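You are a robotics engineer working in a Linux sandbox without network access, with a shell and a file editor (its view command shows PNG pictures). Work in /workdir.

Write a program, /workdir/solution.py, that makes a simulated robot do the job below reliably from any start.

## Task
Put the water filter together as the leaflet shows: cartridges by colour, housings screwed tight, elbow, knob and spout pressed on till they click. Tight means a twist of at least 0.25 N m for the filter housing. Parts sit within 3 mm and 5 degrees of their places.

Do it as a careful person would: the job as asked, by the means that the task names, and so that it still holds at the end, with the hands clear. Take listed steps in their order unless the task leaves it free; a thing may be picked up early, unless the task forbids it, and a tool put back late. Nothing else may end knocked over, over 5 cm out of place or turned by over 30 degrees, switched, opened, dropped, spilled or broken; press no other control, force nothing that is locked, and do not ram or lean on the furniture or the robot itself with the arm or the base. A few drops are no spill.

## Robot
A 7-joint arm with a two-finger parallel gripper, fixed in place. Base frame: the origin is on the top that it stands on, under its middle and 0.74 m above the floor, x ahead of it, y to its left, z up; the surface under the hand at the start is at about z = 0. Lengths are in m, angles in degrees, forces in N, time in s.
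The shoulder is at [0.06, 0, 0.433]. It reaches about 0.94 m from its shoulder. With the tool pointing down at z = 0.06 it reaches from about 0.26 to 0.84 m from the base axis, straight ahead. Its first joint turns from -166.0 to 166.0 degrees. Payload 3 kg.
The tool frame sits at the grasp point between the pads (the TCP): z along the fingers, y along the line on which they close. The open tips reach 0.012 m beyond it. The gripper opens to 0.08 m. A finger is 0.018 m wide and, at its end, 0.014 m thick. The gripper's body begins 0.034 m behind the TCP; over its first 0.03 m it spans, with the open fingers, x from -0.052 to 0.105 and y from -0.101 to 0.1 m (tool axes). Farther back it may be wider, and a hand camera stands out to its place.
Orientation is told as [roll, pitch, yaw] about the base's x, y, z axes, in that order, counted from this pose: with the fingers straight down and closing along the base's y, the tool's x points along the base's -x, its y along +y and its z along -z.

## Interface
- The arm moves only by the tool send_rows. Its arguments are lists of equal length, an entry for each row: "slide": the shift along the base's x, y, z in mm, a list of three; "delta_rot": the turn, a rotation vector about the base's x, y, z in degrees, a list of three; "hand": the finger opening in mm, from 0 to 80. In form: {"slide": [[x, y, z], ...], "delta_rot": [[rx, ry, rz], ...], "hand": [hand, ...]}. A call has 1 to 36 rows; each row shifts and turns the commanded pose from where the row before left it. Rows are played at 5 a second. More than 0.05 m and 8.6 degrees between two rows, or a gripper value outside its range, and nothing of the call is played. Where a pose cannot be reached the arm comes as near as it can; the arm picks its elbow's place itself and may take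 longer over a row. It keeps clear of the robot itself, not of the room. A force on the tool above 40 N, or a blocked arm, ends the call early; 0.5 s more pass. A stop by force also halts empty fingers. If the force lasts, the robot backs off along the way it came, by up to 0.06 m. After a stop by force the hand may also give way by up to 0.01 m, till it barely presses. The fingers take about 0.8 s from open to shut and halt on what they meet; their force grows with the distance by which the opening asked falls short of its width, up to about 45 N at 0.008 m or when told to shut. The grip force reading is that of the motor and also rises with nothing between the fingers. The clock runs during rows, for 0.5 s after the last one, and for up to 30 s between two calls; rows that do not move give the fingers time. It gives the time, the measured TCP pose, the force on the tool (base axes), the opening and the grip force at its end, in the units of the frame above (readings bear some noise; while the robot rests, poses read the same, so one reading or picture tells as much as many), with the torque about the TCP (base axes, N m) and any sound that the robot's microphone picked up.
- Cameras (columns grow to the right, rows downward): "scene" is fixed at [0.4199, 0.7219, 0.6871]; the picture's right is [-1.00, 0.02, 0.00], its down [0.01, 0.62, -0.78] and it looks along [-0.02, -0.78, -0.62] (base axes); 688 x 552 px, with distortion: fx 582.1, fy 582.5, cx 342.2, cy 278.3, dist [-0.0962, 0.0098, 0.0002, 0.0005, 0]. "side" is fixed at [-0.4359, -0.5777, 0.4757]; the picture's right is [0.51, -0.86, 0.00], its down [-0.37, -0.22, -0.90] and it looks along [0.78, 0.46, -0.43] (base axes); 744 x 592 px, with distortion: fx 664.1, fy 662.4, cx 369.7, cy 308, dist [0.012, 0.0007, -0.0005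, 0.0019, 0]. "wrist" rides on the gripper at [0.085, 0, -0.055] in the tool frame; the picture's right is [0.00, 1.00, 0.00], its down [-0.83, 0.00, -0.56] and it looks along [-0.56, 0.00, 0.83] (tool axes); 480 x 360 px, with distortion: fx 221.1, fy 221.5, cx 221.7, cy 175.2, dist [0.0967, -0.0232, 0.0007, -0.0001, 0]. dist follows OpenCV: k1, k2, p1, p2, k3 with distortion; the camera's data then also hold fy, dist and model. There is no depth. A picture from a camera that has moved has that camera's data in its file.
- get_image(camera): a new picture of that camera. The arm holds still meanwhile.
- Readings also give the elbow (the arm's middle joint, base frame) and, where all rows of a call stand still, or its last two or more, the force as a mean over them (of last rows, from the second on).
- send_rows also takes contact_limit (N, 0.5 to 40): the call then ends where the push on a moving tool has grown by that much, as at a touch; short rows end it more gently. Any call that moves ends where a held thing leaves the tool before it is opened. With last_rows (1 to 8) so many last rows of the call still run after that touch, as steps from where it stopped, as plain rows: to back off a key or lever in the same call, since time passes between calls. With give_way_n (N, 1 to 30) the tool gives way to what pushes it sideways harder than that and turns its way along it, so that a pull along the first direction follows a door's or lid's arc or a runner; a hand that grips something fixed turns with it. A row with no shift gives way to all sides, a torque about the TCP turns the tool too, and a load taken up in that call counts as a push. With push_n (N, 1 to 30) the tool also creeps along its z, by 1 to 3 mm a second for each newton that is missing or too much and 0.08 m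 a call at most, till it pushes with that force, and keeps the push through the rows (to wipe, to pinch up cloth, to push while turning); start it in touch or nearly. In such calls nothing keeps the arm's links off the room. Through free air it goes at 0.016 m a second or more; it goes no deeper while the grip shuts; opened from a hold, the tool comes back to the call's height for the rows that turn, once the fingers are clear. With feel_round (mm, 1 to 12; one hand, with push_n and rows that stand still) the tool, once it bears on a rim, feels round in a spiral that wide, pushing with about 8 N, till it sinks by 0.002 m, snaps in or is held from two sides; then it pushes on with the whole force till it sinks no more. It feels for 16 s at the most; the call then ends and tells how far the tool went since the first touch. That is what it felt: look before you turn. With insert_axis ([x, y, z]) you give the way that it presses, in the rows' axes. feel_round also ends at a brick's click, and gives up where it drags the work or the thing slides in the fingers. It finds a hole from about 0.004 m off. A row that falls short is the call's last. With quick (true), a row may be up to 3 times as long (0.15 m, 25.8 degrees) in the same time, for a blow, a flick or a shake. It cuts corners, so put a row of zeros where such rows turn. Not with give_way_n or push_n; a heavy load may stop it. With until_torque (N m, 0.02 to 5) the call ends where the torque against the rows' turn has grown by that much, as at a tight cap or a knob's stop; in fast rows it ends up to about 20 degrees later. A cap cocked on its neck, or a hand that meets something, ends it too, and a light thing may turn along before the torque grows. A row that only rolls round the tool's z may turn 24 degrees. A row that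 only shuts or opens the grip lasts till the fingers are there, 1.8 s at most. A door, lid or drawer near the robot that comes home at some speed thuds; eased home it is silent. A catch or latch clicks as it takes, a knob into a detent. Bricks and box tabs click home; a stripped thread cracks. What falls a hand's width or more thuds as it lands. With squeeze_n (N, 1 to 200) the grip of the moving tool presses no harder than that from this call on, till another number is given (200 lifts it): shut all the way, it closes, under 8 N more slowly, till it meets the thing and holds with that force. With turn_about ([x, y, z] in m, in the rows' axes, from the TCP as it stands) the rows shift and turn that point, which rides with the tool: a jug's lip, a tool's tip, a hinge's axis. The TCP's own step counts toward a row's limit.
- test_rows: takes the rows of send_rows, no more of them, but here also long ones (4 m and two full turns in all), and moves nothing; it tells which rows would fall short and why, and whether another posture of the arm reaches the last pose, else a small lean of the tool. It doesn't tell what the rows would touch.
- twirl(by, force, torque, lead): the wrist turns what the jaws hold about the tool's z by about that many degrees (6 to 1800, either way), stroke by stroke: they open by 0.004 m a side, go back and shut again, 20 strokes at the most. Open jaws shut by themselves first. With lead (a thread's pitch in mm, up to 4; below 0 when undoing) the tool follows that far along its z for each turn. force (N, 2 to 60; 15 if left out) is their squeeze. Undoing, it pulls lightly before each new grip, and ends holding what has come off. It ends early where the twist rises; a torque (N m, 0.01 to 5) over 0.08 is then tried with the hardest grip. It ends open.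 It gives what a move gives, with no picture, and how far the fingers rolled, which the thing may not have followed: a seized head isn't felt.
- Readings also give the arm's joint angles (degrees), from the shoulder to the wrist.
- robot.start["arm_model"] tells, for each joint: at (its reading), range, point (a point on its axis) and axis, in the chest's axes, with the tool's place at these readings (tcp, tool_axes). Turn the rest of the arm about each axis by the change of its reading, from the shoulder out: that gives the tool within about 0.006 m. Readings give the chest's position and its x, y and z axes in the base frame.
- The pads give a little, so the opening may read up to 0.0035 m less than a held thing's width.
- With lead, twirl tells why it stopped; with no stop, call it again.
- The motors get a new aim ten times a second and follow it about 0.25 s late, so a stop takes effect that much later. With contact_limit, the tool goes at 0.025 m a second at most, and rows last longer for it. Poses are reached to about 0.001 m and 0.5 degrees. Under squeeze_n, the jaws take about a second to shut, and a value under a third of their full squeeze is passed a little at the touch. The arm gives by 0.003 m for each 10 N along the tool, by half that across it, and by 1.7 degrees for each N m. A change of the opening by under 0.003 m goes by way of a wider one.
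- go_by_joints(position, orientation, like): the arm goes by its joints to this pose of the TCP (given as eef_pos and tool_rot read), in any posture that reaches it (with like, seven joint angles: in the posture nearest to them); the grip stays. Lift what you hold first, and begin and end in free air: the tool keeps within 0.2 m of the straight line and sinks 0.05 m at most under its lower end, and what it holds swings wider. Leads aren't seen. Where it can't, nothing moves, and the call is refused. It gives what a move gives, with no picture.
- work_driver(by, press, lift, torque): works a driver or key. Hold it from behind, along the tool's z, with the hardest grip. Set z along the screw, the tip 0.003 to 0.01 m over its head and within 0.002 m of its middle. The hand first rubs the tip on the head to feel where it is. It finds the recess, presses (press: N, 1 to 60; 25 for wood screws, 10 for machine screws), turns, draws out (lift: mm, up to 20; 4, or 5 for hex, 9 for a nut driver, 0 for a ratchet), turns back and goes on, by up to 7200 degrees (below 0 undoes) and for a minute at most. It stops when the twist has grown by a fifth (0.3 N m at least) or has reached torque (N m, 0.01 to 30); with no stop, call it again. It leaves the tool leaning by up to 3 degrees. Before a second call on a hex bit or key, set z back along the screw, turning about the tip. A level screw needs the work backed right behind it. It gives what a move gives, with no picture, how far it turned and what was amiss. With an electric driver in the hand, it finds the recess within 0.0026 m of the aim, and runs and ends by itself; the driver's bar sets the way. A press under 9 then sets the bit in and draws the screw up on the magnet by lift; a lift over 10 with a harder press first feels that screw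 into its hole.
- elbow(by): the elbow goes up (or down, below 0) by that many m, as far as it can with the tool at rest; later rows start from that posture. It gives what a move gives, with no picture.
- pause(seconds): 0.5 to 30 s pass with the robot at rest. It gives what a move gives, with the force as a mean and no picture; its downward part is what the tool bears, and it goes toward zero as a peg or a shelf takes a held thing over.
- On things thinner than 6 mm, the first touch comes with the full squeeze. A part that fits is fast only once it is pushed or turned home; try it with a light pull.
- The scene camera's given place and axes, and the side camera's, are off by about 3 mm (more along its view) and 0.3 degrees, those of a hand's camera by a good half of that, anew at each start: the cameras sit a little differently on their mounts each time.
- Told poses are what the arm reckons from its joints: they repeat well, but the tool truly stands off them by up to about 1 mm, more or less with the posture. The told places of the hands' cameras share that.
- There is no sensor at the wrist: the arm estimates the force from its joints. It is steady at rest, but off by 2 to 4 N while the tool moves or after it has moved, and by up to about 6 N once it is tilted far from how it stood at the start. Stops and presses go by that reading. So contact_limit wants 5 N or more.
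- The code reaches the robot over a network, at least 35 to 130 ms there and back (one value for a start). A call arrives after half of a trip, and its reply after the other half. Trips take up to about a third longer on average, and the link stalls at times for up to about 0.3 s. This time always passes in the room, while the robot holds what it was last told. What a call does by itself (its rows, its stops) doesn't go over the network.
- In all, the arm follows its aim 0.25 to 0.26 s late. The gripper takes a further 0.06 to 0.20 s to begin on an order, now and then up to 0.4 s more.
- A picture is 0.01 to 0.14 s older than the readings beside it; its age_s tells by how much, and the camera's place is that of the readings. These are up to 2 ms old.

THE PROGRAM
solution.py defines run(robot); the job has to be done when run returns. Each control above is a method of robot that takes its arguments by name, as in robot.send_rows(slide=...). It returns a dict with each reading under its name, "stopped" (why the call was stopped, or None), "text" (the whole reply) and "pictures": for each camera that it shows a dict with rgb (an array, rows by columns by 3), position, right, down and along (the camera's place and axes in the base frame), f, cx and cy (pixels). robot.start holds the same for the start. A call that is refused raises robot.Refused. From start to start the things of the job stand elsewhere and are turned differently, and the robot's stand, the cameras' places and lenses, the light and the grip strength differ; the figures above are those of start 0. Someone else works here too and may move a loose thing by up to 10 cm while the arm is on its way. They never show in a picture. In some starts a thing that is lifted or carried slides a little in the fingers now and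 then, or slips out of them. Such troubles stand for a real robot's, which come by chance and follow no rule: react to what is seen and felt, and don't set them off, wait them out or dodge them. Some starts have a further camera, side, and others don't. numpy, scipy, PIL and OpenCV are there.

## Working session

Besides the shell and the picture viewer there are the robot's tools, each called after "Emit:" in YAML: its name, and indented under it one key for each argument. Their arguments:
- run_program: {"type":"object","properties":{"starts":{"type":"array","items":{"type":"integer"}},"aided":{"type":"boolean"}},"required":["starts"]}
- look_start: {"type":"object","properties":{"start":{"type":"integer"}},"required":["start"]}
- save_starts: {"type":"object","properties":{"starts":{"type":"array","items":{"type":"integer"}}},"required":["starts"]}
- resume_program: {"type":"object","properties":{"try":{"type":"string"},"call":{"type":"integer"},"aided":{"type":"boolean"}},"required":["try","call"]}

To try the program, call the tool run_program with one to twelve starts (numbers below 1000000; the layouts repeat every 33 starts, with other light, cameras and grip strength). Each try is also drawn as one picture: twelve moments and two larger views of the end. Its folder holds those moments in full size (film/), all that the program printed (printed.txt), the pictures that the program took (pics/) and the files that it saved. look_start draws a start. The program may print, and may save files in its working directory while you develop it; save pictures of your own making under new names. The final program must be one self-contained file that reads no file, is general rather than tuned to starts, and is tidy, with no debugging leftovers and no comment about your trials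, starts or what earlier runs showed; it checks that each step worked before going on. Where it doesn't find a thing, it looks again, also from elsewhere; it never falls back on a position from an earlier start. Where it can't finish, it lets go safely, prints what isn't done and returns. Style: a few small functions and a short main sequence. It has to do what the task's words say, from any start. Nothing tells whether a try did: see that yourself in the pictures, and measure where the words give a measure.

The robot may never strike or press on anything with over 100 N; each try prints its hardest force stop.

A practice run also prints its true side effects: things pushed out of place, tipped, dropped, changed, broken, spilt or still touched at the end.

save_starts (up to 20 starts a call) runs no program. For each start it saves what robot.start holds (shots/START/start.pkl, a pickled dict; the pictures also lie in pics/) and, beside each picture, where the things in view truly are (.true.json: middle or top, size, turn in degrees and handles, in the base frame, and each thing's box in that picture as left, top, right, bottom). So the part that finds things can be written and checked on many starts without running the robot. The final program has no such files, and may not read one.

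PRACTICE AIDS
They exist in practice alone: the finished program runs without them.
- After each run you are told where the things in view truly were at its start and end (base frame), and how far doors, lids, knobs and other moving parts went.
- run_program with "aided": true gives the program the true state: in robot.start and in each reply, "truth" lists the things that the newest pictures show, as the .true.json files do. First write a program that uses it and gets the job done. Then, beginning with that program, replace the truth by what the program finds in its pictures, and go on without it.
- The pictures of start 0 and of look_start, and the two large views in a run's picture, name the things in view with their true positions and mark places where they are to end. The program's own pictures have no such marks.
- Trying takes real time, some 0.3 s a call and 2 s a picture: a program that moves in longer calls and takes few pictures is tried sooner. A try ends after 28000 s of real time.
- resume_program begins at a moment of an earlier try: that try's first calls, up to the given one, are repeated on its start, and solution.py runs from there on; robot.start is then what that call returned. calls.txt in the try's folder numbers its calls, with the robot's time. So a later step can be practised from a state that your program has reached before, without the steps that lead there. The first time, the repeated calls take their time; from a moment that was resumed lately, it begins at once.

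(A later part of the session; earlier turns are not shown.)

Emit:
run_program:
  starts: [1,34,67,100]
  aided: true

```text
start 1: the program crashed; ended at 62 s after 38 calls; force stops 0; side effects: filter knob is still touched; picture: runs/011_start1/film.png
truly, at the start (base frame, m): filter base middle [0.4, -0.191, 0.032], turned 46.0 degrees; housing seal middle [0.037, -0.222, 0.018], turned -138.0 degrees; white sediment cartridge middle [0.608, -0.033, 0.048], turned 156.0 degrees; cartridge stopper middle [0.247, -0.393, 0.012], turned -5.0 degrees; housing seal middle [0.097, -0.289, 0.018], turned -138.0 degrees; black carbon cartridge middle [0.633, 0.058, 0.048], turned -162.0 degrees; cartridge stopper middle [0.246, -0.573, 0.012], turned 1.0 degrees; housing seal middle [0.156, -0.357, 0.018], turned -138.0 degrees; orange ceramic cartridge middle [0.376, 0.097, 0.048], turned -55.0 degrees; cartridge stopper middle [0.017, -0.558, 0.012], turned -143.0 degrees; inlet screen middle [0.27, -0.12, 0.014], turned -92.0 degrees; filter housing middle [0.429, 0.255, 0.065], turned -166.0 degrees; filter housing middle [0.528, 0.112, 0.065], turned -107.0 degrees; filter housing middle [0.711, 0.015, 0.065], turned 128.0 degrees; inlet elbow middle [-0.044, -0.472, 0.018], turned 50.0 degrees; swan neck spout middle [0.099, -0.428, 0.102], turned 131.0 degrees
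truly, at the end (base frame, m): filter base middle [0.4, -0.191, 0.032], turned 46.0 degrees; housing seal middle [0.037, -0.222, 0.018], turned -138.0 degrees; white sediment cartridge middle [0.608, -0.033, 0.048], turned 156.0 degrees; cartridge stopper middle [0.247, -0.393, 0.012], turned -5.0 degrees; housing seal middle [0.097, -0.289, 0.018], turned -138.0 degrees; black carbon cartridge middle [0.633, 0.058, 0.048], turned -162.0 degrees; cartridge stopper middle [0.246, -0.573, 0.012], turned 1.0 degrees; housing seal middle [0.156, -0.357, 0.018], turned -138.0 degrees; orange ceramic cartridge middle [0.376, 0.097, 0.048], turned -55.0 degrees; cartridge stopper middle [0.017, -0.558, 0.012], turned -143.0 degrees; inlet screen middle [0.27, -0.12, 0.014], turned -92.0 degrees; filter housing middle [0.429, 0.255, 0.065], turned -166.0 degrees; filter housing middle [0.528, 0.112, 0.065], turned -107.0 degrees; filter housing middle [0.711, 0.015, 0.065], turned 128.0 degrees; inlet elbow middle [0.281, -0.285, 0.063], turned 47.0 degrees; swan neck spout middle [0.099, -0.428, 0.102], turned 131.0 degrees
Traceback (most recent call last):
  File "solution.py", line 20, in run
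    insert(W(.15,-.034,0),ori(-30,-25),.072,.048,'knob',w=45); A.pic('knob')
    ~~~~~~^^^^^^^^^^^^^^^^^^^^^^^^^^^^^^^^^^^^^^^^^^^^^^^^^^^
  File "solution.py", line 6, in insert
    over(A,t+off,R,.27); exact(A,t+off+z0*Z,R)
    ~~~~^^^^^^^^^^^^^^^
  File "/workdir/dev/aid.py", line 10, in over
    A.line([*A.p[:2],max(z,A.p[2])],step=.04,tag='up'); A.jump([p[0],p[1],z],R)
                                                        ~~~~~~^^^^^^^^^^^^^^^^^
  File "/workdir/dev/mot.py", line 18, in jump
    return s.note(s.r.go_by_joints(position=[float(x) for x in p],orientation=[float(x) for x in rpy(R)],like=[float(x) for x in q]),'jump')
                  ~~~~~~~~~~~~~~~~^^^^^^^^^^^^^^^^^^^^^^^^^^^^^^^^^^^^^^^^^^^^^^^^^^^^^^^^^^^^^^^^^^^^^^^^^^^^^^^^^^^^^^^^^^^^^^^^^^
Refused: it found no way there; nothing moved

start 34: the program crashed; ended at 62 s after 37 calls; force stops 0; side effects: filter knob is still touched; picture: runs/011_start34/film.png
truly, at the start (base frame, m): filter base middle [0.4, -0.191, 0.032], turned 46.0 degrees; housing seal middle [0.037, -0.222, 0.018], turned -138.0 degrees; white sediment cartridge middle [0.608, -0.033, 0.048], turned 156.0 degrees; cartridge stopper middle [0.247, -0.393, 0.012], turned -5.0 degrees; housing seal middle [0.097, -0.289, 0.018], turned -138.0 degrees; black carbon cartridge middle [0.633, 0.058, 0.048], turned -162.0 degrees; cartridge stopper middle [0.246, -0.573, 0.012], turned 1.0 degrees; housing seal middle [0.156, -0.357, 0.018], turned -138.0 degrees; orange ceramic cartridge middle [0.376, 0.097, 0.048], turned -55.0 degrees; cartridge stopper middle [0.017, -0.558, 0.012], turned -143.0 degrees; inlet screen middle [0.27, -0.12, 0.014], turned -92.0 degrees; filter housing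 middle [0.429, 0.255, 0.065], turned -166.0 degrees; filter housing middle [0.528, 0.112, 0.065], turned -107.0 degrees; filter housing middle [0.711, 0.015, 0.065], turned 128.0 degrees; inlet elbow middle [-0.044, -0.472, 0.018], turned 50.0 degrees; swan neck spout middle [0.099, -0.428, 0.102], turned 131.0 degrees
truly, at the end (base frame, m): filter base middle [0.4, -0.191, 0.032], turned 46.0 degrees; housing seal middle [0.037, -0.222, 0.018], turned -138.0 degrees; white sediment cartridge middle [0.608, -0.033, 0.048], turned 156.0 degrees; cartridge stopper middle [0.247, -0.393, 0.012], turned -5.0 degrees; housing seal middle [0.097, -0.289, 0.018], turned -138.0 degrees; black carbon cartridge middle [0.633, 0.058, 0.048], turned -162.0 degrees; cartridge stopper middle [0.246, -0.573, 0.012], turned 1.0 degrees; housing seal middle [0.156, -0.357, 0.018], turned -138.0 degrees; orange ceramic cartridge middle [0.376, 0.097, 0.048], turned -55.0 degrees; cartridge stopper middle [0.017, -0.558, 0.012], turned -143.0 degrees; inlet screen middle [0.27, -0.12, 0.014], turned -92.0 degrees; filter housing middle [0.429, 0.255, 0.065], turned -166.0 degrees; filter housing middle [0.528, 0.112, 0.065], turned -107.0 degrees; filter housing middle [0.711, 0.015, 0.065], turned 128.0 degrees; inlet elbow middle [0.281, -0.285, 0.063], turned 47.0 degrees; swan neck spout middle [0.099, -0.428, 0.102], turned 131.0 degrees
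Traceback (most recent call last):
  File "solution.py", line 20, in run
    insert(W(.15,-.034,0),ori(-30,-25),.072,.048,'knob',w=45); A.pic('knob')
    ~~~~~~^^^^^^^^^^^^^^^^^^^^^^^^^^^^^^^^^^^^^^^^^^^^^^^^^^^
  File "solution.py", line 6, in insert
    over(A,t+off,R,.27); exact(A,t+off+z0*Z,R)
    ~~~~^^^^^^^^^^^^^^^
  File "/workdir/dev/aid.py", line 10, in over
    A.line([*A.p[:2],max(z,A.p[2])],step=.04,tag='up'); A.jump([p[0],p[1],z],R)
                                                        ~~~~~~^^^^^^^^^^^^^^^^^
  File "/workdir/dev/mot.py", line 18, in jump
    return s.note(s.r.go_by_joints(position=[float(x) for x in p],orientation=[float(x) for x in rpy(R)],like=[float(x) for x in q]),'jump')
                  ~~~~~~~~~~~~~~~~^^^^^^^^^^^^^^^^^^^^^^^^^^^^^^^^^^^^^^^^^^^^^^^^^^^^^^^^^^^^^^^^^^^^^^^^^^^^^^^^^^^^^^^^^^^^^^^^^^
Refused: it found no way there; nothing moved

start 67: the program crashed; ended at 72 s after 40 calls; force stops 0; side effects: filter knob is still touched; picture: runs/011_start67/film.png
truly, at the start (base frame, m): filter base middle [0.4, -0.191, 0.032], turned 46.0 degrees; housing seal middle [0.037, -0.222, 0.018], turned -138.0 degrees; white sediment cartridge middle [0.608, -0.033, 0.048], turned 156.0 degrees; cartridge stopper middle [0.247, -0.393, 0.012], turned -5.0 degrees; housing seal middle [0.097, -0.289, 0.018], turned -138.0 degrees; black carbon cartridge middle [0.633, 0.058, 0.048], turned -162.0 degrees; cartridge stopper middle [0.246, -0.573, 0.012], turned 1.0 degrees; housing seal middle [0.156, -0.357, 0.018], turned -138.0 degrees; orange ceramic cartridge middle [0.376, 0.097, 0.048], turned -55.0 degrees; cartridge stopper middle [0.017, -0.558, 0.012], turned -143.0 degrees; inlet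 screen middle [0.27, -0.12, 0.014], turned -92.0 degrees; filter housing middle [0.429, 0.255, 0.065], turned -166.0 degrees; filter housing middle [0.528, 0.112, 0.065], turned -107.0 degrees; filter housing middle [0.711, 0.015, 0.065], turned 128.0 degrees; inlet elbow middle [-0.044, -0.472, 0.018], turned 50.0 degrees; swan neck spout middle [0.099, -0.428, 0.102], turned 131.0 degrees
truly, at the end (base frame, m): filter base middle [0.4, -0.191, 0.032], turned 46.0 degrees; housing seal middle [0.037, -0.222, 0.018], turned -138.0 degrees; white sediment cartridge middle [0.608, -0.033, 0.048], turned 156.0 degrees; cartridge stopper middle [0.247, -0.393, 0.012], turned -5.0 degrees; housing seal middle [0.097, -0.289, 0.018], turned -138.0 degrees; black carbon cartridge middle [0.633, 0.058, 0.048], turned -162.0 degrees; cartridge stopper middle [0.246, -0.573, 0.012], turned 1.0 degrees; housing seal middle [0.156, -0.357, 0.018], turned -138.0 degrees; orange ceramic cartridge middle [0.376, 0.097, 0.048], turned -55.0 degrees; cartridge stopper middle [0.017, -0.558, 0.012], turned -143.0 degrees; inlet screen middle [0.27, -0.12, 0.014], turned -92.0 degrees; filter housing middle [0.429, 0.255, 0.065], turned -166.0 degrees; filter housing middle [0.528, 0.112, 0.065], turned -107.0 degrees; filter housing middle [0.711, 0.015, 0.065], turned 128.0 degrees; inlet elbow middle [0.281, -0.285, 0.063], turned 47.0 degrees; swan neck spout middle [0.099, -0.428, 0.102], turned 131.0 degrees
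Traceback (most recent call last):
  File "solution.py", line 20, in run
    insert(W(.15,-.034,0),ori(-30,-25),.072,.048,'knob',w=45); A.pic('knob')
    ~~~~~~^^^^^^^^^^^^^^^^^^^^^^^^^^^^^^^^^^^^^^^^^^^^^^^^^^^
  File "solution.py", line 6, in insert
    over(A,t+off,R,.27); exact(A,t+off+z0*Z,R)
    ~~~~^^^^^^^^^^^^^^^
  File "/workdir/dev/aid.py", line 10, in over
    A.line([*A.p[:2],max(z,A.p[2])],step=.04,tag='up'); A.jump([p[0],p[1],z],R)
                                                        ~~~~~~^^^^^^^^^^^^^^^^^
  File "/workdir/dev/mot.py", line 18, in jump
    return s.note(s.r.go_by_joints(position=[float(x) for x in p],orientation=[float(x) for x in rpy(R)],like=[float(x) for x in q]),'jump')
                  ~~~~~~~~~~~~~~~~^^^^^^^^^^^^^^^^^^^^^^^^^^^^^^^^^^^^^^^^^^^^^^^^^^^^^^^^^^^^^^^^^^^^^^^^^^^^^^^^^^^^^^^^^^^^^^^^^^
Refused: it found no way there; nothing moved

start 100: the program crashed; ended at 62 s after 38 calls; force stops 0; side effects: filter knob is still touched; picture: runs/011_start100/film.png
truly, at the start (base frame, m): filter base middle [0.4, -0.191, 0.032], turned 46.0 degrees; housing seal middle [0.037, -0.222, 0.018], turned -138.0 degrees; white sediment cartridge middle [0.608, -0.033, 0.048], turned 156.0 degrees; cartridge stopper middle [0.247, -0.393, 0.012], turned -5.0 degrees; housing seal middle [0.097, -0.289, 0.018], turned -138.0 degrees; black carbon cartridge middle [0.633, 0.058, 0.048], turned -162.0 degrees; cartridge stopper middle [0.246, -0.573, 0.012], turned 1.0 degrees; housing seal middle [0.156, -0.357, 0.018], turned -138.0 degrees; orange ceramic cartridge middle [0.376, 0.097, 0.048], turned -55.0 degrees; cartridge stopper middle [0.017, -0.558, 0.012], turned -143.0 degrees; inlet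 screen middle [0.27, -0.12, 0.014], turned -92.0 degrees; filter housing middle [0.429, 0.255, 0.065], turned -166.0 degrees; filter housing middle [0.528, 0.112, 0.065], turned -107.0 degrees; filter housing middle [0.711, 0.016, 0.065], turned 128.0 degrees; inlet elbow middle [-0.044, -0.472, 0.018], turned 50.0 degrees; swan neck spout middle [0.099, -0.428, 0.102], turned 131.0 degrees
truly, at the end (base frame, m): filter base middle [0.4, -0.191, 0.032], turned 46.0 degrees; housing seal middle [0.037, -0.222, 0.018], turned -138.0 degrees; white sediment cartridge middle [0.608, -0.033, 0.048], turned 156.0 degrees; cartridge stopper middle [0.247, -0.393, 0.012], turned -5.0 degrees; housing seal middle [0.097, -0.289, 0.018], turned -138.0 degrees; black carbon cartridge middle [0.633, 0.058, 0.048], turned -162.0 degrees; cartridge stopper middle [0.246, -0.573, 0.012], turned 1.0 degrees; housing seal middle [0.156, -0.357, 0.018], turned -138.0 degrees; orange ceramic cartridge middle [0.376, 0.097, 0.048], turned -55.0 degrees; cartridge stopper middle [0.017, -0.558, 0.012], turned -143.0 degrees; inlet screen middle [0.27, -0.12, 0.014], turned -92.0 degrees; filter housing middle [0.429, 0.255, 0.065], turned -166.0 degrees; filter housing middle [0.528, 0.112, 0.065], turned -107.0 degrees; filter housing middle [0.711, 0.016, 0.065], turned 128.0 degrees; inlet elbow middle [0.281, -0.285, 0.063], turned 47.0 degrees; swan neck spout middle [0.099, -0.428, 0.102], turned 131.0 degrees
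Traceback (most recent call last):
  File "solution.py", line 20, in run
    insert(W(.15,-.034,0),ori(-30,-25),.072,.048,'knob',w=45); A.pic('knob')
    ~~~~~~^^^^^^^^^^^^^^^^^^^^^^^^^^^^^^^^^^^^^^^^^^^^^^^^^^^
  File "solution.py", line 6, in insert
    over(A,t+off,R,.27); exact(A,t+off+z0*Z,R)
    ~~~~^^^^^^^^^^^^^^^
  File "/workdir/dev/aid.py", line 10, in over
    A.line([*A.p[:2],max(z,A.p[2])],step=.04,tag='up'); A.jump([p[0],p[1],z],R)
                                                        ~~~~~~^^^^^^^^^^^^^^^^^
  File "/workdir/dev/mot.py", line 18, in jump
    return s.note(s.r.go_by_joints(position=[float(x) for x in p],orientation=[float(x) for x in rpy(R)],like=[float(x) for x in q]),'jump')
                  ~~~~~~~~~~~~~~~~^^^^^^^^^^^^^^^^^^^^^^^^^^^^^^^^^^^^^^^^^^^^^^^^^^^^^^^^^^^^^^^^^^^^^^^^^^^^^^^^^^^^^^^^^^^^^^^^^^
Refused: it found no way there; nothing moved
```

```bash
cd /workdir; for d in runs/01[1-4]_*; do echo $d; grep -E "^(variant|INS|  more|Wed)|heard|TRUE.*(screen|elbow|spout)" $d/log.txt | sed -E 's/; the commanded.*//; s/F changed by as much as was asked/lim/' | cut -c1-150; done
```

```text
runs/011_start1
variant 0 Wed Dec 23 12:53:44 2026
INS screen 21.9 p 286.8 -290.3 69.0 r -0.1 -27.6 46.2 F 0.3 -1.8 4.2 Tz 0.17 w 0.0 20.7
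INS elbow 45.8 p 280.1 -284.8 74.9 r 0.0 -28.0 46.3 F -0.5 0.9 6.4 Tz 0.18 w 49.3 27.0 heard: snap stopped in row 31: lim
runs/011_start100
variant 1 Wed Dec 23 12:53:45 2026
INS screen 23.5 p 287.0 -290.6 69.1 r 0.1 -27.7 46.0 F -0.9 2.2 1.3 Tz 0.02 w 0.0 28.0 stopped in row 25: lim
INS elbow 46.9 p 280.5 -285.9 75.0 r -0.2 -27.9 46.4 F -3.9 2.1 3.1 Tz 0.04 w 49.3 35.9 heard: snap stopped in row 30: lim
runs/011_start34
variant 2 Wed Dec 23 12:53:45 2026
INS screen 22.8 p 288.5 -291.4 69.3 r 0.0 -28.0 46.2 F -0.7 1.2 0.0 Tz -0.18 w 0.0 15.7 stopped in row 25: lim
INS elbow 46.2 p 280.6 -285.2 74.5 r 0.0 -27.9 46.3 F -3.2 1.7 5.6 Tz -0.17 w 49.6 20.1 heard: snap stopped in row 31: lim
runs/011_start67
variant 3 Wed Dec 23 12:53:46 2026
INS screen 24.2 p 288.6 -290.7 69.3 r -0.2 -27.8 46.3 F -0.3 -0.5 1.2 Tz 0.1 w 0.0 29.9 stopped in row 25: lim
INS elbow 49.0 p 282.8 -285.6 82.4 r 0.3 -27.7 46.0 F -1.4 -0.4 2.2 Tz -0.04 w 49.3 37.9 stopped in row 23: lim
  more 52.2 p 281.6 -285.4 76.0 r 0.2 -27.8 45.9 F -4.7 -0.6 2.1 Tz 0.11 w 49.3 38.6
  more 55.4 p 281.6 -285.3 75.0 r -0.2 -28.1 46.1 F -3.4 -0.3 3.1 Tz 0.05 w 49.3 37.8 heard: snap stopped in row 12: lim
```

```bash
cd /workdir; ls; ls dev runs; cat dev/lib.py dev/kin.py dev/mot.py dev/aid.py; cat solution.py
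```

```text
dev
pics
runs
shots
solution.py
start0
tmp
dev:
__pycache__
aid.py
kin.py
lib.py
m1.pkl
m1.py
m2.py
m3.py
m4.py
meas.py
mot.py
sheet.py
show.py

runs:
003_start0
004_start1
005_start1
006_start1
007_start1
008_start1
009_start1
010_start1
011_start1
011_start100
011_start34
011_start67
import numpy as np, cv2, json, glob, pickle
from scipy.spatial.transform import Rotation as Rot
R0=np.diag([-1.,1,-1])
def rot(r): return Rot.from_euler('xyz',r,degrees=True).as_matrix()@R0
def rpy(R): return Rot.from_matrix(R@R0).as_euler('xyz',degrees=True)
def Rz(a): return Rot.from_euler('z',a,degrees=True).as_matrix()
class Cam:
    def __init__(s,d,rgb=None):
        s.p=np.array(d['position'],float); R=np.array([d['right'],d['down'],d['along']],float)
        u,_,v=np.linalg.svd(R); s.R=u@v
        s.K=np.array([[d['f'],0,d['cx']],[0,d.get('fy',d['f']),d['cy']],[0,0,1]]); s.D=np.array(d.get('dist',[0]*5),float)
        s.rgb=d['rgb'] if rgb is None else rgb
    def proj(s,P):
        q=(np.asarray(P,float)-s.p)@s.R.T
        z=np.maximum(q[...,2],1e-3); x=q[...,0]/z; y=q[...,1]/z
        k1,k2,p1,p2,k3=s.D; r2=np.minimum(x*x+y*y,3.0); g=1+r2*(k1+r2*(k2+r2*k3))
        return np.stack([s.K[0,0]*(x*g+2*p1*x*y+p2*(r2+2*x*x))+s.K[0,2], s.K[1,1]*(y*g+p1*(r2+2*y*y)+2*p2*x*y)+s.K[1,2]],-1)
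    def ray(s,uv):
        uv=np.asarray(uv,float); q=cv2.undistortPointsIter(uv.reshape(-1,1,2),s.K,s.D,None,None,(3,30,1e-9)).reshape(-1,2)
        d=np.c_[q,np.ones(len(q))]@s.R
        return (d/np.linalg.norm(d,axis=1,keepdims=True)).reshape(uv.shape[:-1]+(3,))
    def hit(s,uv,z):
        d=s.ray(uv); return s.p+d*((z-s.p[2])/d[...,2])[...,None]
    def warp(s,o,u,v,nu,nv):
        a,b=np.meshgrid(np.arange(nu),np.arange(nv))
        uv=s.proj(np.asarray(o)+a[...,None]*np.asarray(u)+b[...,None]*np.asarray(v)).astype(np.float32)
        return cv2.remap(s.rgb,uv[...,0],uv[...,1],cv2.INTER_CUBIC)
def load(png):
    return Cam(json.load(open(png[:-4]+'.json')),cv2.imread(png)[...,::-1].copy())
def save(f,rgb): cv2.imwrite(f,rgb[...,::-1])
def tri(cams,uvs):
    A=np.zeros((3,3));b=np.zeros(3)
    for c,uv in zip(cams,uvs):
        d=c.ray(uv);M=np.eye(3)-np.outer(d,d);A+=M;b+=M@c.p
    return np.linalg.solve(A,b)
def tile(ims,cols):
    h=max(i.shape[0] for i in ims); w=max(i.shape[1] for i in ims); rows=(len(ims)+cols-1)//cols
    M=np.zeros((rows*h,cols*w,3),np.uint8)
    for k,i in enumerate(ims):
        r,c=divmod(k,cols); M[r*h:r*h+i.shape[0],c*w:c*w+i.shape[1]]=i
    return M
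def truth(i): return json.load(open(f'/workdir/shots/{i}/pics/000_scene.true.json'))['things']
import numpy as np
from scipy.spatial.transform import Rotation as Rot
SH=np.array([0.06,0,0.433])
# joint axes and points with all joints at zero (arm straight up)
AX=np.array([[0,0,1],[0,1,0],[0,0,1],[0,1,0],[0,0,1],[0,1,0],[0,0,-1.]])
PT=np.array([[0,0,0],[0,0,0],[0,0,0],[.0825,0,.316],[0,0,.7],[0,0,.7],[.088,0,.7]])+SH
def rodr(a,t):
    K=np.array([[0,-a[2],a[1]],[a[2],0,-a[0]],[-a[1],a[0],0]]);return np.eye(3)+np.sin(t)*K+(1-np.cos(t))*K@K
def fk(q,off6=-180):
    q=np.radians(q).copy(); q[5]+=np.radians(off6)
    R=np.eye(3);t=np.zeros(3);pts=[];axs=[]
    for a,p,x in zip(AX,PT,q):
        pts.append(R@p+t);axs.append(R@a)
        Q=rodr(a,x); t=t+R@(p-Q@p); R=R@Q
    return R@(PT[6]+[0,0,-.207])+t,R@np.diag([-1.,1,-1]),np.array(pts),np.array(axs)
LO=np.array([-164,-99,-164,6,-164,-33,-209.]);HI=np.array([164,99,164,174,164,179,119.])
def ik(p,R,q0,q3=None,it=60):
    q=np.array(q0,float)
    if q3 is not None: q[2]=q3
    for _ in range(it):
        pp,RR,pts,axs=fk(q)
        e=np.r_[p-pp,0.3*Rot.from_matrix(R@RR.T).as_rotvec()]
        if np.abs(e).max()<1e-5: break
        J=np.r_[np.cross(axs,pp-pts).T,0.3*axs.T]
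        if q3 is not None: J[:,2]=0
        d=np.degrees(J.T@np.linalg.solve(J@J.T+1e-4*np.eye(6),e))
        q=np.clip(q+d*min(1,20/np.abs(d).max()),LO,HI)
    return q,np.abs(e).max()
def natural(p,R):
    az=np.degrees(np.arctan2(p[1],p[0]-.06)); x=-R[:,0]; yaw=np.degrees(np.arctan2(x[1],x[0]))
    j7=(az-yaw+209)%360-209
    return ik(np.array(p),R,[az,10,0,130,0,40,min(j7,119)],0)
from lib import *; from kin import *
class Arm:
    def __init__(s,robot,log='log.txt'):
        s.r=robot; s.f=open(log,'w'); s.note(robot.start); s.hand=80; s.n=0
    def log(s,*a):
        print(*a,file=s.f,flush=True)
    def note(s,r,tag=''):
        if 'eef_pos' in r:
            s.last=r; s.p=np.array(r['eef_pos']); s.R=rot(r['tool_rot']); s.q=np.array(r['joint angles']); s.F=np.array(r['contact_force'])
            extra=[l for l in r['text'].split('\n') if l.split(':')[0] not in('clock','eef_pos','tool_rot','contact_force','ft_torque','gripper_width','finger_force','joint angles','elbow','chest position','chest axes')]
            extra=[l.replace('the commanded pose is now the measured one','').replace('the force on the tool','F')[:230] for l in extra if not l.startswith(('joints allow','stops so far','mean force'))]
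            J=lambda v,k=1,f='%.1f':' '.join(f%(x*k) for x in v)
            s.log(tag,r['clock'],'p',J(r['eef_pos'],1000),'r',J(r['tool_rot']),'F',J(r['contact_force']),'Tz',r['ft_torque'][2],'w',J([r['gripper_width']],1000),r['finger_force'],*extra)
        if r.get('truth'): s.truth=r['truth']
        return r
    def jump(s,p,R,like=None):
        q=natural(p,R)[0] if like is None else like
        return s.note(s.r.go_by_joints(position=[float(x) for x in p],orientation=[float(x) for x in rpy(R)],like=[float(x) for x in q]),'jump')
    def line(s,p=None,R=None,step=0.03,hand=None,rest=0,tag='line',**kw):
        p=s.p if p is None else np.array(p,float); R=s.R if R is None else R
        if hand is not None: s.hand=hand
        d=p-s.p; w=np.degrees(Rot.from_matrix(R@s.R.T).as_rotvec())
        n=int(max(1,np.ceil(np.linalg.norm(d)/step),np.ceil(np.linalg.norm(w)/8)))
        assert n+rest<=36,n
        return s.note(s.r.send_rows(slide=[list(d*1000/n)]*n+[[0,0,0]]*rest,delta_rot=[list(w/n)]*n+[[0,0,0]]*rest,hand=[s.hand]*(n+rest),**kw),tag)
    def rows(s,slide,turn=None,hand=None,tag='rows',**kw):
        if hand is not None: s.hand=hand
        n=len(slide); turn=[[0,0,0]]*n if turn is None else turn
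        return s.note(s.r.send_rows(slide=[list(map(float,x)) for x in slide],delta_rot=[list(map(float,x)) for x in turn],hand=[s.hand]*n,**kw),tag)
    def grip(s,w,**kw): return s.rows([[0,0,0]],hand=w,tag='grip',**kw)
    def pic(s,name=None,cam='wrist'):
        r=s.r.get_image(camera=cam); d=r['pictures'][cam]
        if r.get('truth'): s.truth=r['truth']
        s.n+=1
        pickle.dump(dict(d,p=s.p,Rt=s.R,truth=r.get('truth')),open(f'v_{s.n:03d}_{name or cam}.pkl','wb'))
        return Cam(d)
    def things(s,name): return [t for t in s.truth if name in t['name']]
def view(target,yaw,dist,tilt=0,off=0):
    """tool pose with the camera's axis (turned by off) through target"""
    R=Rz(yaw)@Rot.from_euler('y',tilt,degrees=True).as_matrix()@R0
    a=np.radians(34.1+off)
    return np.array(target)-R@(np.array([.085,0,-.055])+dist*np.array([-np.sin(a),0,np.cos(a)])),R
from mot import *
def down(yaw): return Rz(yaw)@R0
def az(p): return np.degrees(np.arctan2(p[1],p[0]-.06))
def setup(robot):
    A=Arm(robot); A.pic('s','scene')
    b=A.things('filter base')[0]; c=np.array([.3991,-.1912,0]); B=Rz(46.24)
    A.W=lambda x,y,z:c+B@[x,y,z]
    return A
def over(A,p,R,z=.26):
    A.line([*A.p[:2],max(z,A.p[2])],step=.04,tag='up'); A.jump([p[0],p[1],z],R)
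def exact(A,p,R=None,**kw):
    A.line(p,R,**kw)
    if np.linalg.norm(A.p-p)>.0004 and not A.last['stopped']: A.line(p,R,tag='fix')
def report(A,name):
    A.pic('s','scene')
    for t in A.things(name): A.log('   TRUE',t['name'][-8:],t['centre'],t['yaw'],t['tilt'],t['foot_top_z'],t['size'])
def ori(yaw,tilt=0): return Rz(yaw)@Rot.from_euler('y',tilt,degrees=True).as_matrix()@R0
def creep(A,n,step,tag='creep',lim=25):
    F0=A.F.copy()
    for i in range(n):
        A.rows([[0,0,-step]],tag=tag)
        if A.F[2]-F0[2]>lim or A.last['stopped']: break
def variant():
    import os
    for i in range(100):
        try: os.close(os.open(f'/tmp/variant_{i}',os.O_CREAT|os.O_EXCL)); return i
        except FileExistsError: pass
import sys,time; sys.path.insert(0,'/workdir/dev')
from aid import *
def run(robot):
    A=setup(robot); W=A.W; Z=np.array([0,0,1.]); v=variant(); A.log('variant',v,time.ctime()); off=v*.001*np.array([1.,0,0])
    def insert(t,R,z0,z1,name,lim=12,w=60):
        over(A,t+off,R,.27); exact(A,t+off+z0*Z,R)
        A.line(t+off+z1*Z,R,step=.001,contact_limit=lim,tag='INS '+name)
        for k in range(2):
            if 'heard' in A.last['text'] or A.p[2]<z1+.003: break
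            A.line(A.p-.006*Z,R,step=.0005,contact_limit=lim+10,tag='  more')
        A.rows([[0,0,0]]*2,hand=w,tag='open'); A.line(A.p+.04*Z,tag='leave'); 
    s=np.array([.2688,-.120,0]); R=ori(-30,-28); A.hand=30
    over(A,s,R,.27); exact(A,s+.0345*Z,R); A.grip(0,squeeze_n=20); A.line(s+.07*Z,R); A.pic('held')
    insert(W(-.15,.012,0),ori(46.2,-28),.092,.068,'screen',8,25)
    u=Rz(49.5)@[0,1,0]; s=np.array([-.0374,-.4778,0])+.009*u; R=ori(49.5,-28); A.hand=70
    over(A,s,R,.27); exact(A,s+.03*Z,R); A.grip(0,squeeze_n=200)
    insert(W(-.15,.021,0),ori(46.2,-28),.1,.07,'elbow',w=65)
    s=np.array([.0328,-.4256,0]); R=ori(-36,-25); A.hand=45
    over(A,s+[-.04,.03,0],R,.3); exact(A,s+.07*Z+[-.016,.012,0],R); exact(A,s+.027*Z,R); A.grip(0); A.line(s+.07*Z+[-.016,.012,0],R); A.line(s+.27*Z+[-.05,.04,0],R)
    insert(W(.15,-.034,0),ori(-30,-25),.072,.048,'knob',w=45); A.pic('knob')
    u=Rz(131.5)@[0,1,0]; s=np.array([.099,-.428,0])+.033*u+[-.001,0,0]; R=ori(41.5,3); A.hand=40
    over(A,s,R,.3); exact(A,s+.161*Z,R); A.grip(0); A.line(s+.21*Z,R,step=.005); A.pic('held'); report(A,'spout')
    insert(W(.15,.02,0),ori(46.2-90,0),.205,.171,'spout',w=45); A.line(A.p+.05*Z); A.pic('spout')
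    s=A.things('white')[0]['centre']; R=down(az(s)); A.hand=75
    over(A,s,R); exact(A,[s[0]-.0005,s[1],.08],R); A.grip(0,squeeze_n=25); A.line(A.p+.2*Z);A.line(W(0,.014,.3)+[-.03,.1,0])
    insert(W(0,.014,0),down(-44),.150,.126,'cart',8)
    s=A.things('stopper')[0]['centre']; R=down(az(s)); A.hand=50
    over(A,s,R); exact(A,[s[0]-.001,s[1],.028],R); A.grip(0,squeeze_n=20)
    insert(W(0,.014,0),down(-44),.178,.16,'stopper',8,40)
    report(A,''); A.log(time.ctime())
```

```bash
cd /workdir; ls runs/011_start1; cat runs/011_start1/log.txt | cut -c1-220 | head -60; cat dev/sheet.py dev/show.py dev/meas.py; ls runs/011_start1/film
```

```text
calls.txt
film
film.png
log.txt
pics
printed.txt
solution.py
v_001_s.pkl
v_002_held.pkl
 0.0 p 6.3 -427.7 340.0 r 0.0 0.0 0.0 F 0.0 0.0 0.0 Tz 0.0 w 80.0 0.1
variant 0 Wed Dec 23 12:53:44 2026
up 1.2 p 6.3 -427.6 339.8 r 0.0 0.0 0.0 F -0.1 0.0 0.3 Tz 0.03 w 30.0 0.1
jump 5.5 p 268.7 -119.7 270.1 r -0.2 -28.0 -30.0 F -0.7 -1.6 1.1 Tz 0.01 w 30.0 0.2
line 6.7 p 268.6 -119.9 205.0 r -0.1 -28.0 -30.0 F -0.3 -1.0 0.4 Tz 0.09 w 30.0 0.1 out of reach, approached as far as the arm can: row 3 (row 3: the arm would meet the robot's body; short by 0.023 m and 0.0 degrees)
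fix 7.4 p 268.7 -119.9 205.0 r -0.1 -28.0 -30.0 F -0.5 -0.9 0.1 Tz 0.08 w 30.0 0.1 out of reach, approached as far as the arm can: row 1 (row 1: the arm would meet the robot's body; short by 0.028 m and 0.0 degrees)
grip 8.8 p 268.6 -119.9 205.0 r -0.1 -28.0 -30.0 F -0.3 -0.8 0.3 Tz 0.06 w 0.0 20.5
line 9.5 p 268.7 -119.9 205.0 r -0.1 -28.0 -30.0 F -0.5 -0.6 0.3 Tz 0.05 w 0.0 20.8 out of reach, approached as far as the arm can: row 1 (row 1: the arm would meet the robot's body; short by 0.027 m and 0.0 degrees)
up 10.5 p 268.9 -119.5 270.2 r -0.1 -28.0 -30.0 F -0.9 -0.8 -0.1 Tz -0.03 w 0.0 20.5
jump 14.0 p 286.1 -291.0 270.3 r 0.2 -28.0 46.1 F -0.2 -1.9 -0.5 Tz 0.2 w 0.0 20.7
line 15.8 p 287.3 -292.1 91.9 r 0.1 -28.0 46.2 F -1.0 -1.3 -0.7 Tz 0.06 w 0.0 21.1
fix 16.5 p 286.4 -290.2 91.9 r -0.4 -28.2 46.4 F -0.5 -1.2 -0.5 Tz 0.09 w 0.0 21.0
INS screen 21.9 p 286.8 -290.3 69.0 r -0.1 -27.6 46.2 F 0.3 -1.8 4.2 Tz 0.17 w 0.0 20.7
open 23.2 p 286.7 -290.4 67.9 r -0.1 -27.6 46.2 F -0.4 -0.9 0.6 Tz 0.21 w 25.0 0.1
leave 24.1 p 286.1 -290.0 107.5 r -0.1 -27.5 46.2 F -0.4 -2.1 -0.3 Tz 0.06 w 25.0 0.0
up 25.8 p 286.3 -289.8 270.4 r 0.0 -27.8 46.0 F 0.6 -1.0 -0.2 Tz 0.08 w 69.9 0.1
jump 27.8 p -44.9 -471.5 270.0 r 0.0 -27.9 49.5 F 1.3 -0.2 0.0 Tz 0.28 w 69.9 0.2
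line 30.2 p -43.8 -472.9 29.6 r -0.1 -28.0 49.5 F -1.2 -2.5 -0.7 Tz 0.33 w 69.9 0.0
fix 30.9 p -43.6 -472.6 29.7 r -0.1 -28.0 49.5 F -0.8 -2.1 -0.9 Tz 0.3 w 69.9 0.0
grip 32.5 p -43.2 -472.0 29.8 r -0.1 -27.9 49.5 F -0.4 -2.3 -1.0 Tz 0.34 w 49.3 27.3
up 34.5 p -43.5 -471.3 270.4 r 0.0 -28.0 49.5 F -1.0 -1.1 -2.0 Tz 0.16 w 49.3 26.8
jump 36.5 p 280.2 -284.8 270.3 r 0.1 -28.0 46.3 F 1.0 -1.4 -2.4 Tz 0.54 w 49.3 27.1
line 38.2 p 279.5 -285.3 99.2 r 0.0 -28.0 46.3 F 0.0 -2.1 -0.1 Tz 0.32 w 49.3 27.2
fix 39.0 p 281.2 -284.3 100.4 r 0.0 -28.0 45.8 F -0.2 -1.8 -0.4 Tz 0.31 w 49.3 26.6
INS elbow 45.8 p 280.1 -284.8 74.9 r 0.0 -28.0 46.3 F -0.5 0.9 6.4 Tz 0.18 w 49.3 27.0 heard: snap stopped in row 31: F changed by as much as was asked; the commanded pose now lies on the row's line, as far along as the 
open 47.3 p 280.1 -284.7 74.9 r 0.0 -28.0 46.3 F 0.3 -0.6 0.2 Tz 0.23 w 65.4 0.1
leave 48.2 p 280.9 -284.0 113.4 r 0.0 -27.9 46.3 F 0.0 -0.5 -1.1 Tz 0.14 w 65.4 0.0
up 49.8 p 280.2 -284.4 300.2 r 0.0 -27.8 46.2 F 0.0 -1.2 -1.5 Tz 0.16 w 45.4 0.0
jump 51.7 p -7.6 -395.1 300.5 r 0.0 -25.2 -36.2 F -0.7 -1.0 -0.1 Tz 0.01 w 45.4 0.1
line 53.8 p 18.1 -414.4 69.7 r -0.1 -25.1 -36.0 F 0.4 -1.5 -0.2 Tz 0.11 w 45.4 0.0
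fix 54.8 p 16.3 -413.0 69.6 r 0.1 -24.7 -35.8 F 0.7 -1.9 0.2 Tz 0.17 w 45.4 0.0
line 56.0 p 32.4 -426.0 27.0 r 0.0 -25.1 -36.2 F -0.3 0.6 -0.4 Tz -0.15 w 45.4 0.1
fix 56.7 p 33.2 -425.3 27.0 r 0.0 -25.0 -36.1 F 0.0 -0.4 -0.8 Tz -0.09 w 45.4 0.0
grip 57.9 p 33.1 -425.5 27.0 r 0.0 -25.0 -36.1 F 0.2 -0.3 -1.4 Tz -0.01 w 27.1 26.7
line 58.8 p 17.7 -413.3 70.0 r -0.1 -25.0 -35.7 F -1.5 -1.6 0.3 Tz 0.03 w 27.1 27.6
line 60.8 p -18.1 -384.9 270.7 r -0.1 -25.0 -36.1 F -1.3 0.4 -0.3 Tz 0.18 w 27.1 26.9
up 61.6 p -17.9 -384.9 270.3 r -0.1 -25.1 -36.1 F -1.6 -0.5 -0.4 Tz 0.23 w 27.1 27.0
import sys
from show import *
run,pat=sys.argv[1],sys.argv[2]; import re
cols=int(sys.argv[3]) if len(sys.argv)>3 else 4; sc=float(sys.argv[4]) if len(sys.argv)>4 else 1
ims=[]
for f in sorted(glob.glob(f'/workdir/runs/{run}*/v_*.pkl')):
    if re.search(pat,f.split('/')[-1]):
        im=loadv(f).rgb
        if im.shape[0]==360: im=im[::-1,::-1]
        im=cv2.resize(cv2.convertScaleAbs(im,alpha=1.3),(int(480*sc),int(360*sc)),interpolation=cv2.INTER_AREA if sc<1 else cv2.INTER_CUBIC)
        cv2.putText(im,f.split('/')[-1][2:-4],(4,14),0,.5,(255,255,0),1); ims.append(im)
save('/workdir/tmp/a.png',tile(ims,cols))
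from lib import *
def loadv(f):
    d=pickle.load(open(f,'rb')); c=Cam(d); c.d=d; return c
def crop(c,P,half,size=300,up=True):
    """virtual upright view toward P"""
    P=np.array(P,float); a=P-c.p; a/=np.linalg.norm(a)
    u=-c.R[0]+a*(a@c.R[0]); u/=np.linalg.norm(u); v=np.cross(a,u)
    s=2*half/size
    return c.warp(P-half*u-half*v,u*s,v*s,size,size)
from show import *
from scipy.optimize import least_squares
from scipy.ndimage import map_coordinates
import copy
def fixcam(c,e):
    d=copy.copy(c); d.p=c.p+c.R.T@e[:3]; d.R=Rot.from_rotvec(e[3:]).as_matrix().T@c.R; return d
def circle(c,C,r,part,n=40,Rm=np.eye(3)):
    a=np.linspace(0,2*np.pi,n,endpoint=False)
    rad=np.c_[np.cos(a),np.sin(a),0*a]@Rm.T
    P=C+r*rad; v=c.p-P; v/=np.linalg.norm(v,axis=1,keepdims=True); f=(v*rad).sum(1)
    m={'all':f>-2,'near':f>0.1,'far':f<-0.02}[part]
    return a[m]
def cpts(C,r,a,Rm=np.eye(3)): return C+r*np.c_[np.cos(a),np.sin(a),0*a]@Rm.T
def edges(c,uv,nrm,reach,sign=0):
    if not hasattr(c,'f32'): c.f32=cv2.GaussianBlur(c.rgb.astype(np.float32),(0,0),0.6)
    s=np.arange(-reach-.5,reach+.51,.25)
    Q=(uv[:,None]+nrm[:,None]*s[None,:,None]).astype(np.float32)
    I=cv2.remap(c.f32,Q[...,0],Q[...,1],cv2.INTER_CUBIC)
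    G=I[:,4:]-I[:,:-4]; g=np.linalg.norm(G,axis=2) if sign==0 else np.maximum(sign*G.sum(2)/1.7,0); s=s[2:-2]
    k=np.clip(g.argmax(1),1,len(s)-2); i=np.arange(len(uv))
    a,b,d=g[i,k-1],g[i,k],g[i,k+1]; off=np.clip(.5*(a-d)/np.minimum(a-2*b+d,-1e-6),-1,1)
    ok=(g.argmax(1)==k)&(uv[:,0]>6)&(uv[:,0]<474)&(uv[:,1]>6)&(uv[:,1]<354)
    return s[k]+off*.25,b*ok
def fit(V,model,x0,reaches=(4,3,2,2,1.5,1.5),e0=None,freecam=True,maxd=.2,thr=6,prior=None):
    names=list(x0); x=np.r_[np.zeros(6) if e0 is None else e0,[x0[k] for k in names]]
    for reach in reaches:
        M=model(dict(zip(names,x[6:]))); obs=[]
        for c in V:
            cc=fixcam(c,x[:6])
            for j,(C,r,part,sign,*Rm) in enumerate(M):
                Rm=Rm[0] if Rm else np.eye(3)
                if np.linalg.norm(C-c.p)>maxd: continue
                a=circle(cc,C,r,part,Rm=Rm)
                if len(a)==0: continue
                uv=cc.proj(cpts(C,r,a,Rm)); t=cc.proj(cpts(C,r,a+.01,Rm))-uv; n=np.c_[t[:,1],-t[:,0]]; n/=np.linalg.norm(n,axis=1,keepdims=True)
                n*=np.sign(((cc.proj(cpts(C,r*1.01,a,Rm))-uv)*n).sum(1))[:,None]
                s,g=edges(c,uv,n,reach,sign); c.f32=c.f32
                ok=(g>thr)&~((uv[:,1]>232)&((uv[:,0]<160)|(uv[:,0]>290)))
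                if ok.sum()>3: obs.append((c,j,a[ok],(uv+n*s[:,None])[ok],n[ok],np.minimum(g[ok]/20,1)))
        def res(x):
            M=model(dict(zip(names,x[6:]))); cams={id(c):fixcam(c,x[:6]) for c in V}
            r=[((cams[id(c)].proj(cpts(M[j][0],M[j][1],a,*M[j][4:]))-uv)*n).sum(1)*w for c,j,a,uv,n,w in obs]
            e=x[:6]-(0 if e0 is None else e0)
            return np.concatenate(r+[e/np.array([.002]*3+[.003]*3)*(0.5 if freecam else 1000),(x[6:]-[x0[k] for k in names])*10])
        o=least_squares(res,x,loss='cauchy',f_scale=.4,x_scale=1e-3,max_nfev=12); x=o.x
    print('n',len(o.fun),'med',np.median(np.abs(o.fun)),'cam',np.round(x[:3]*1000,2),np.round(np.degrees(x[3:6]),2))
    X=dict(zip(names,x[6:])); print({k:round(float(v*1000),2) for k,v in X.items()})
    return x[:6],X
def overlay(c,e,M,P,half,size=400):
    cc=fixcam(c,e); im=crop(cc,P,half,size).copy()
    P=np.array(P,float); a=P-cc.p; D=np.linalg.norm(a); a/=D
    u=-cc.R[0]+a*(a@cc.R[0]); u/=np.linalg.norm(u); v=np.cross(a,u)
    for C,r,part,sign,*Rm in M:
        Rm=Rm[0] if Rm else np.eye(3)
        q=cpts(C,r,circle(cc,C,r,part,60,Rm),Rm)-cc.p; q=q*(D/(q@a))[:,None]
        for x,y in zip(q@u,q@v): cv2.circle(im,(int(round((x+half)/half/2*size)),int(round((y+half)/half/2*size))),1,(255,0,0),-1)
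    return im
00_0s.png
01_0s.png
02_6s.png
03_14s.png
04_22s.png
05_28s.png
06_28s.png
07_34s.png
08_46s.png
09_52s.png
10_57s.png
11_62s.png
```

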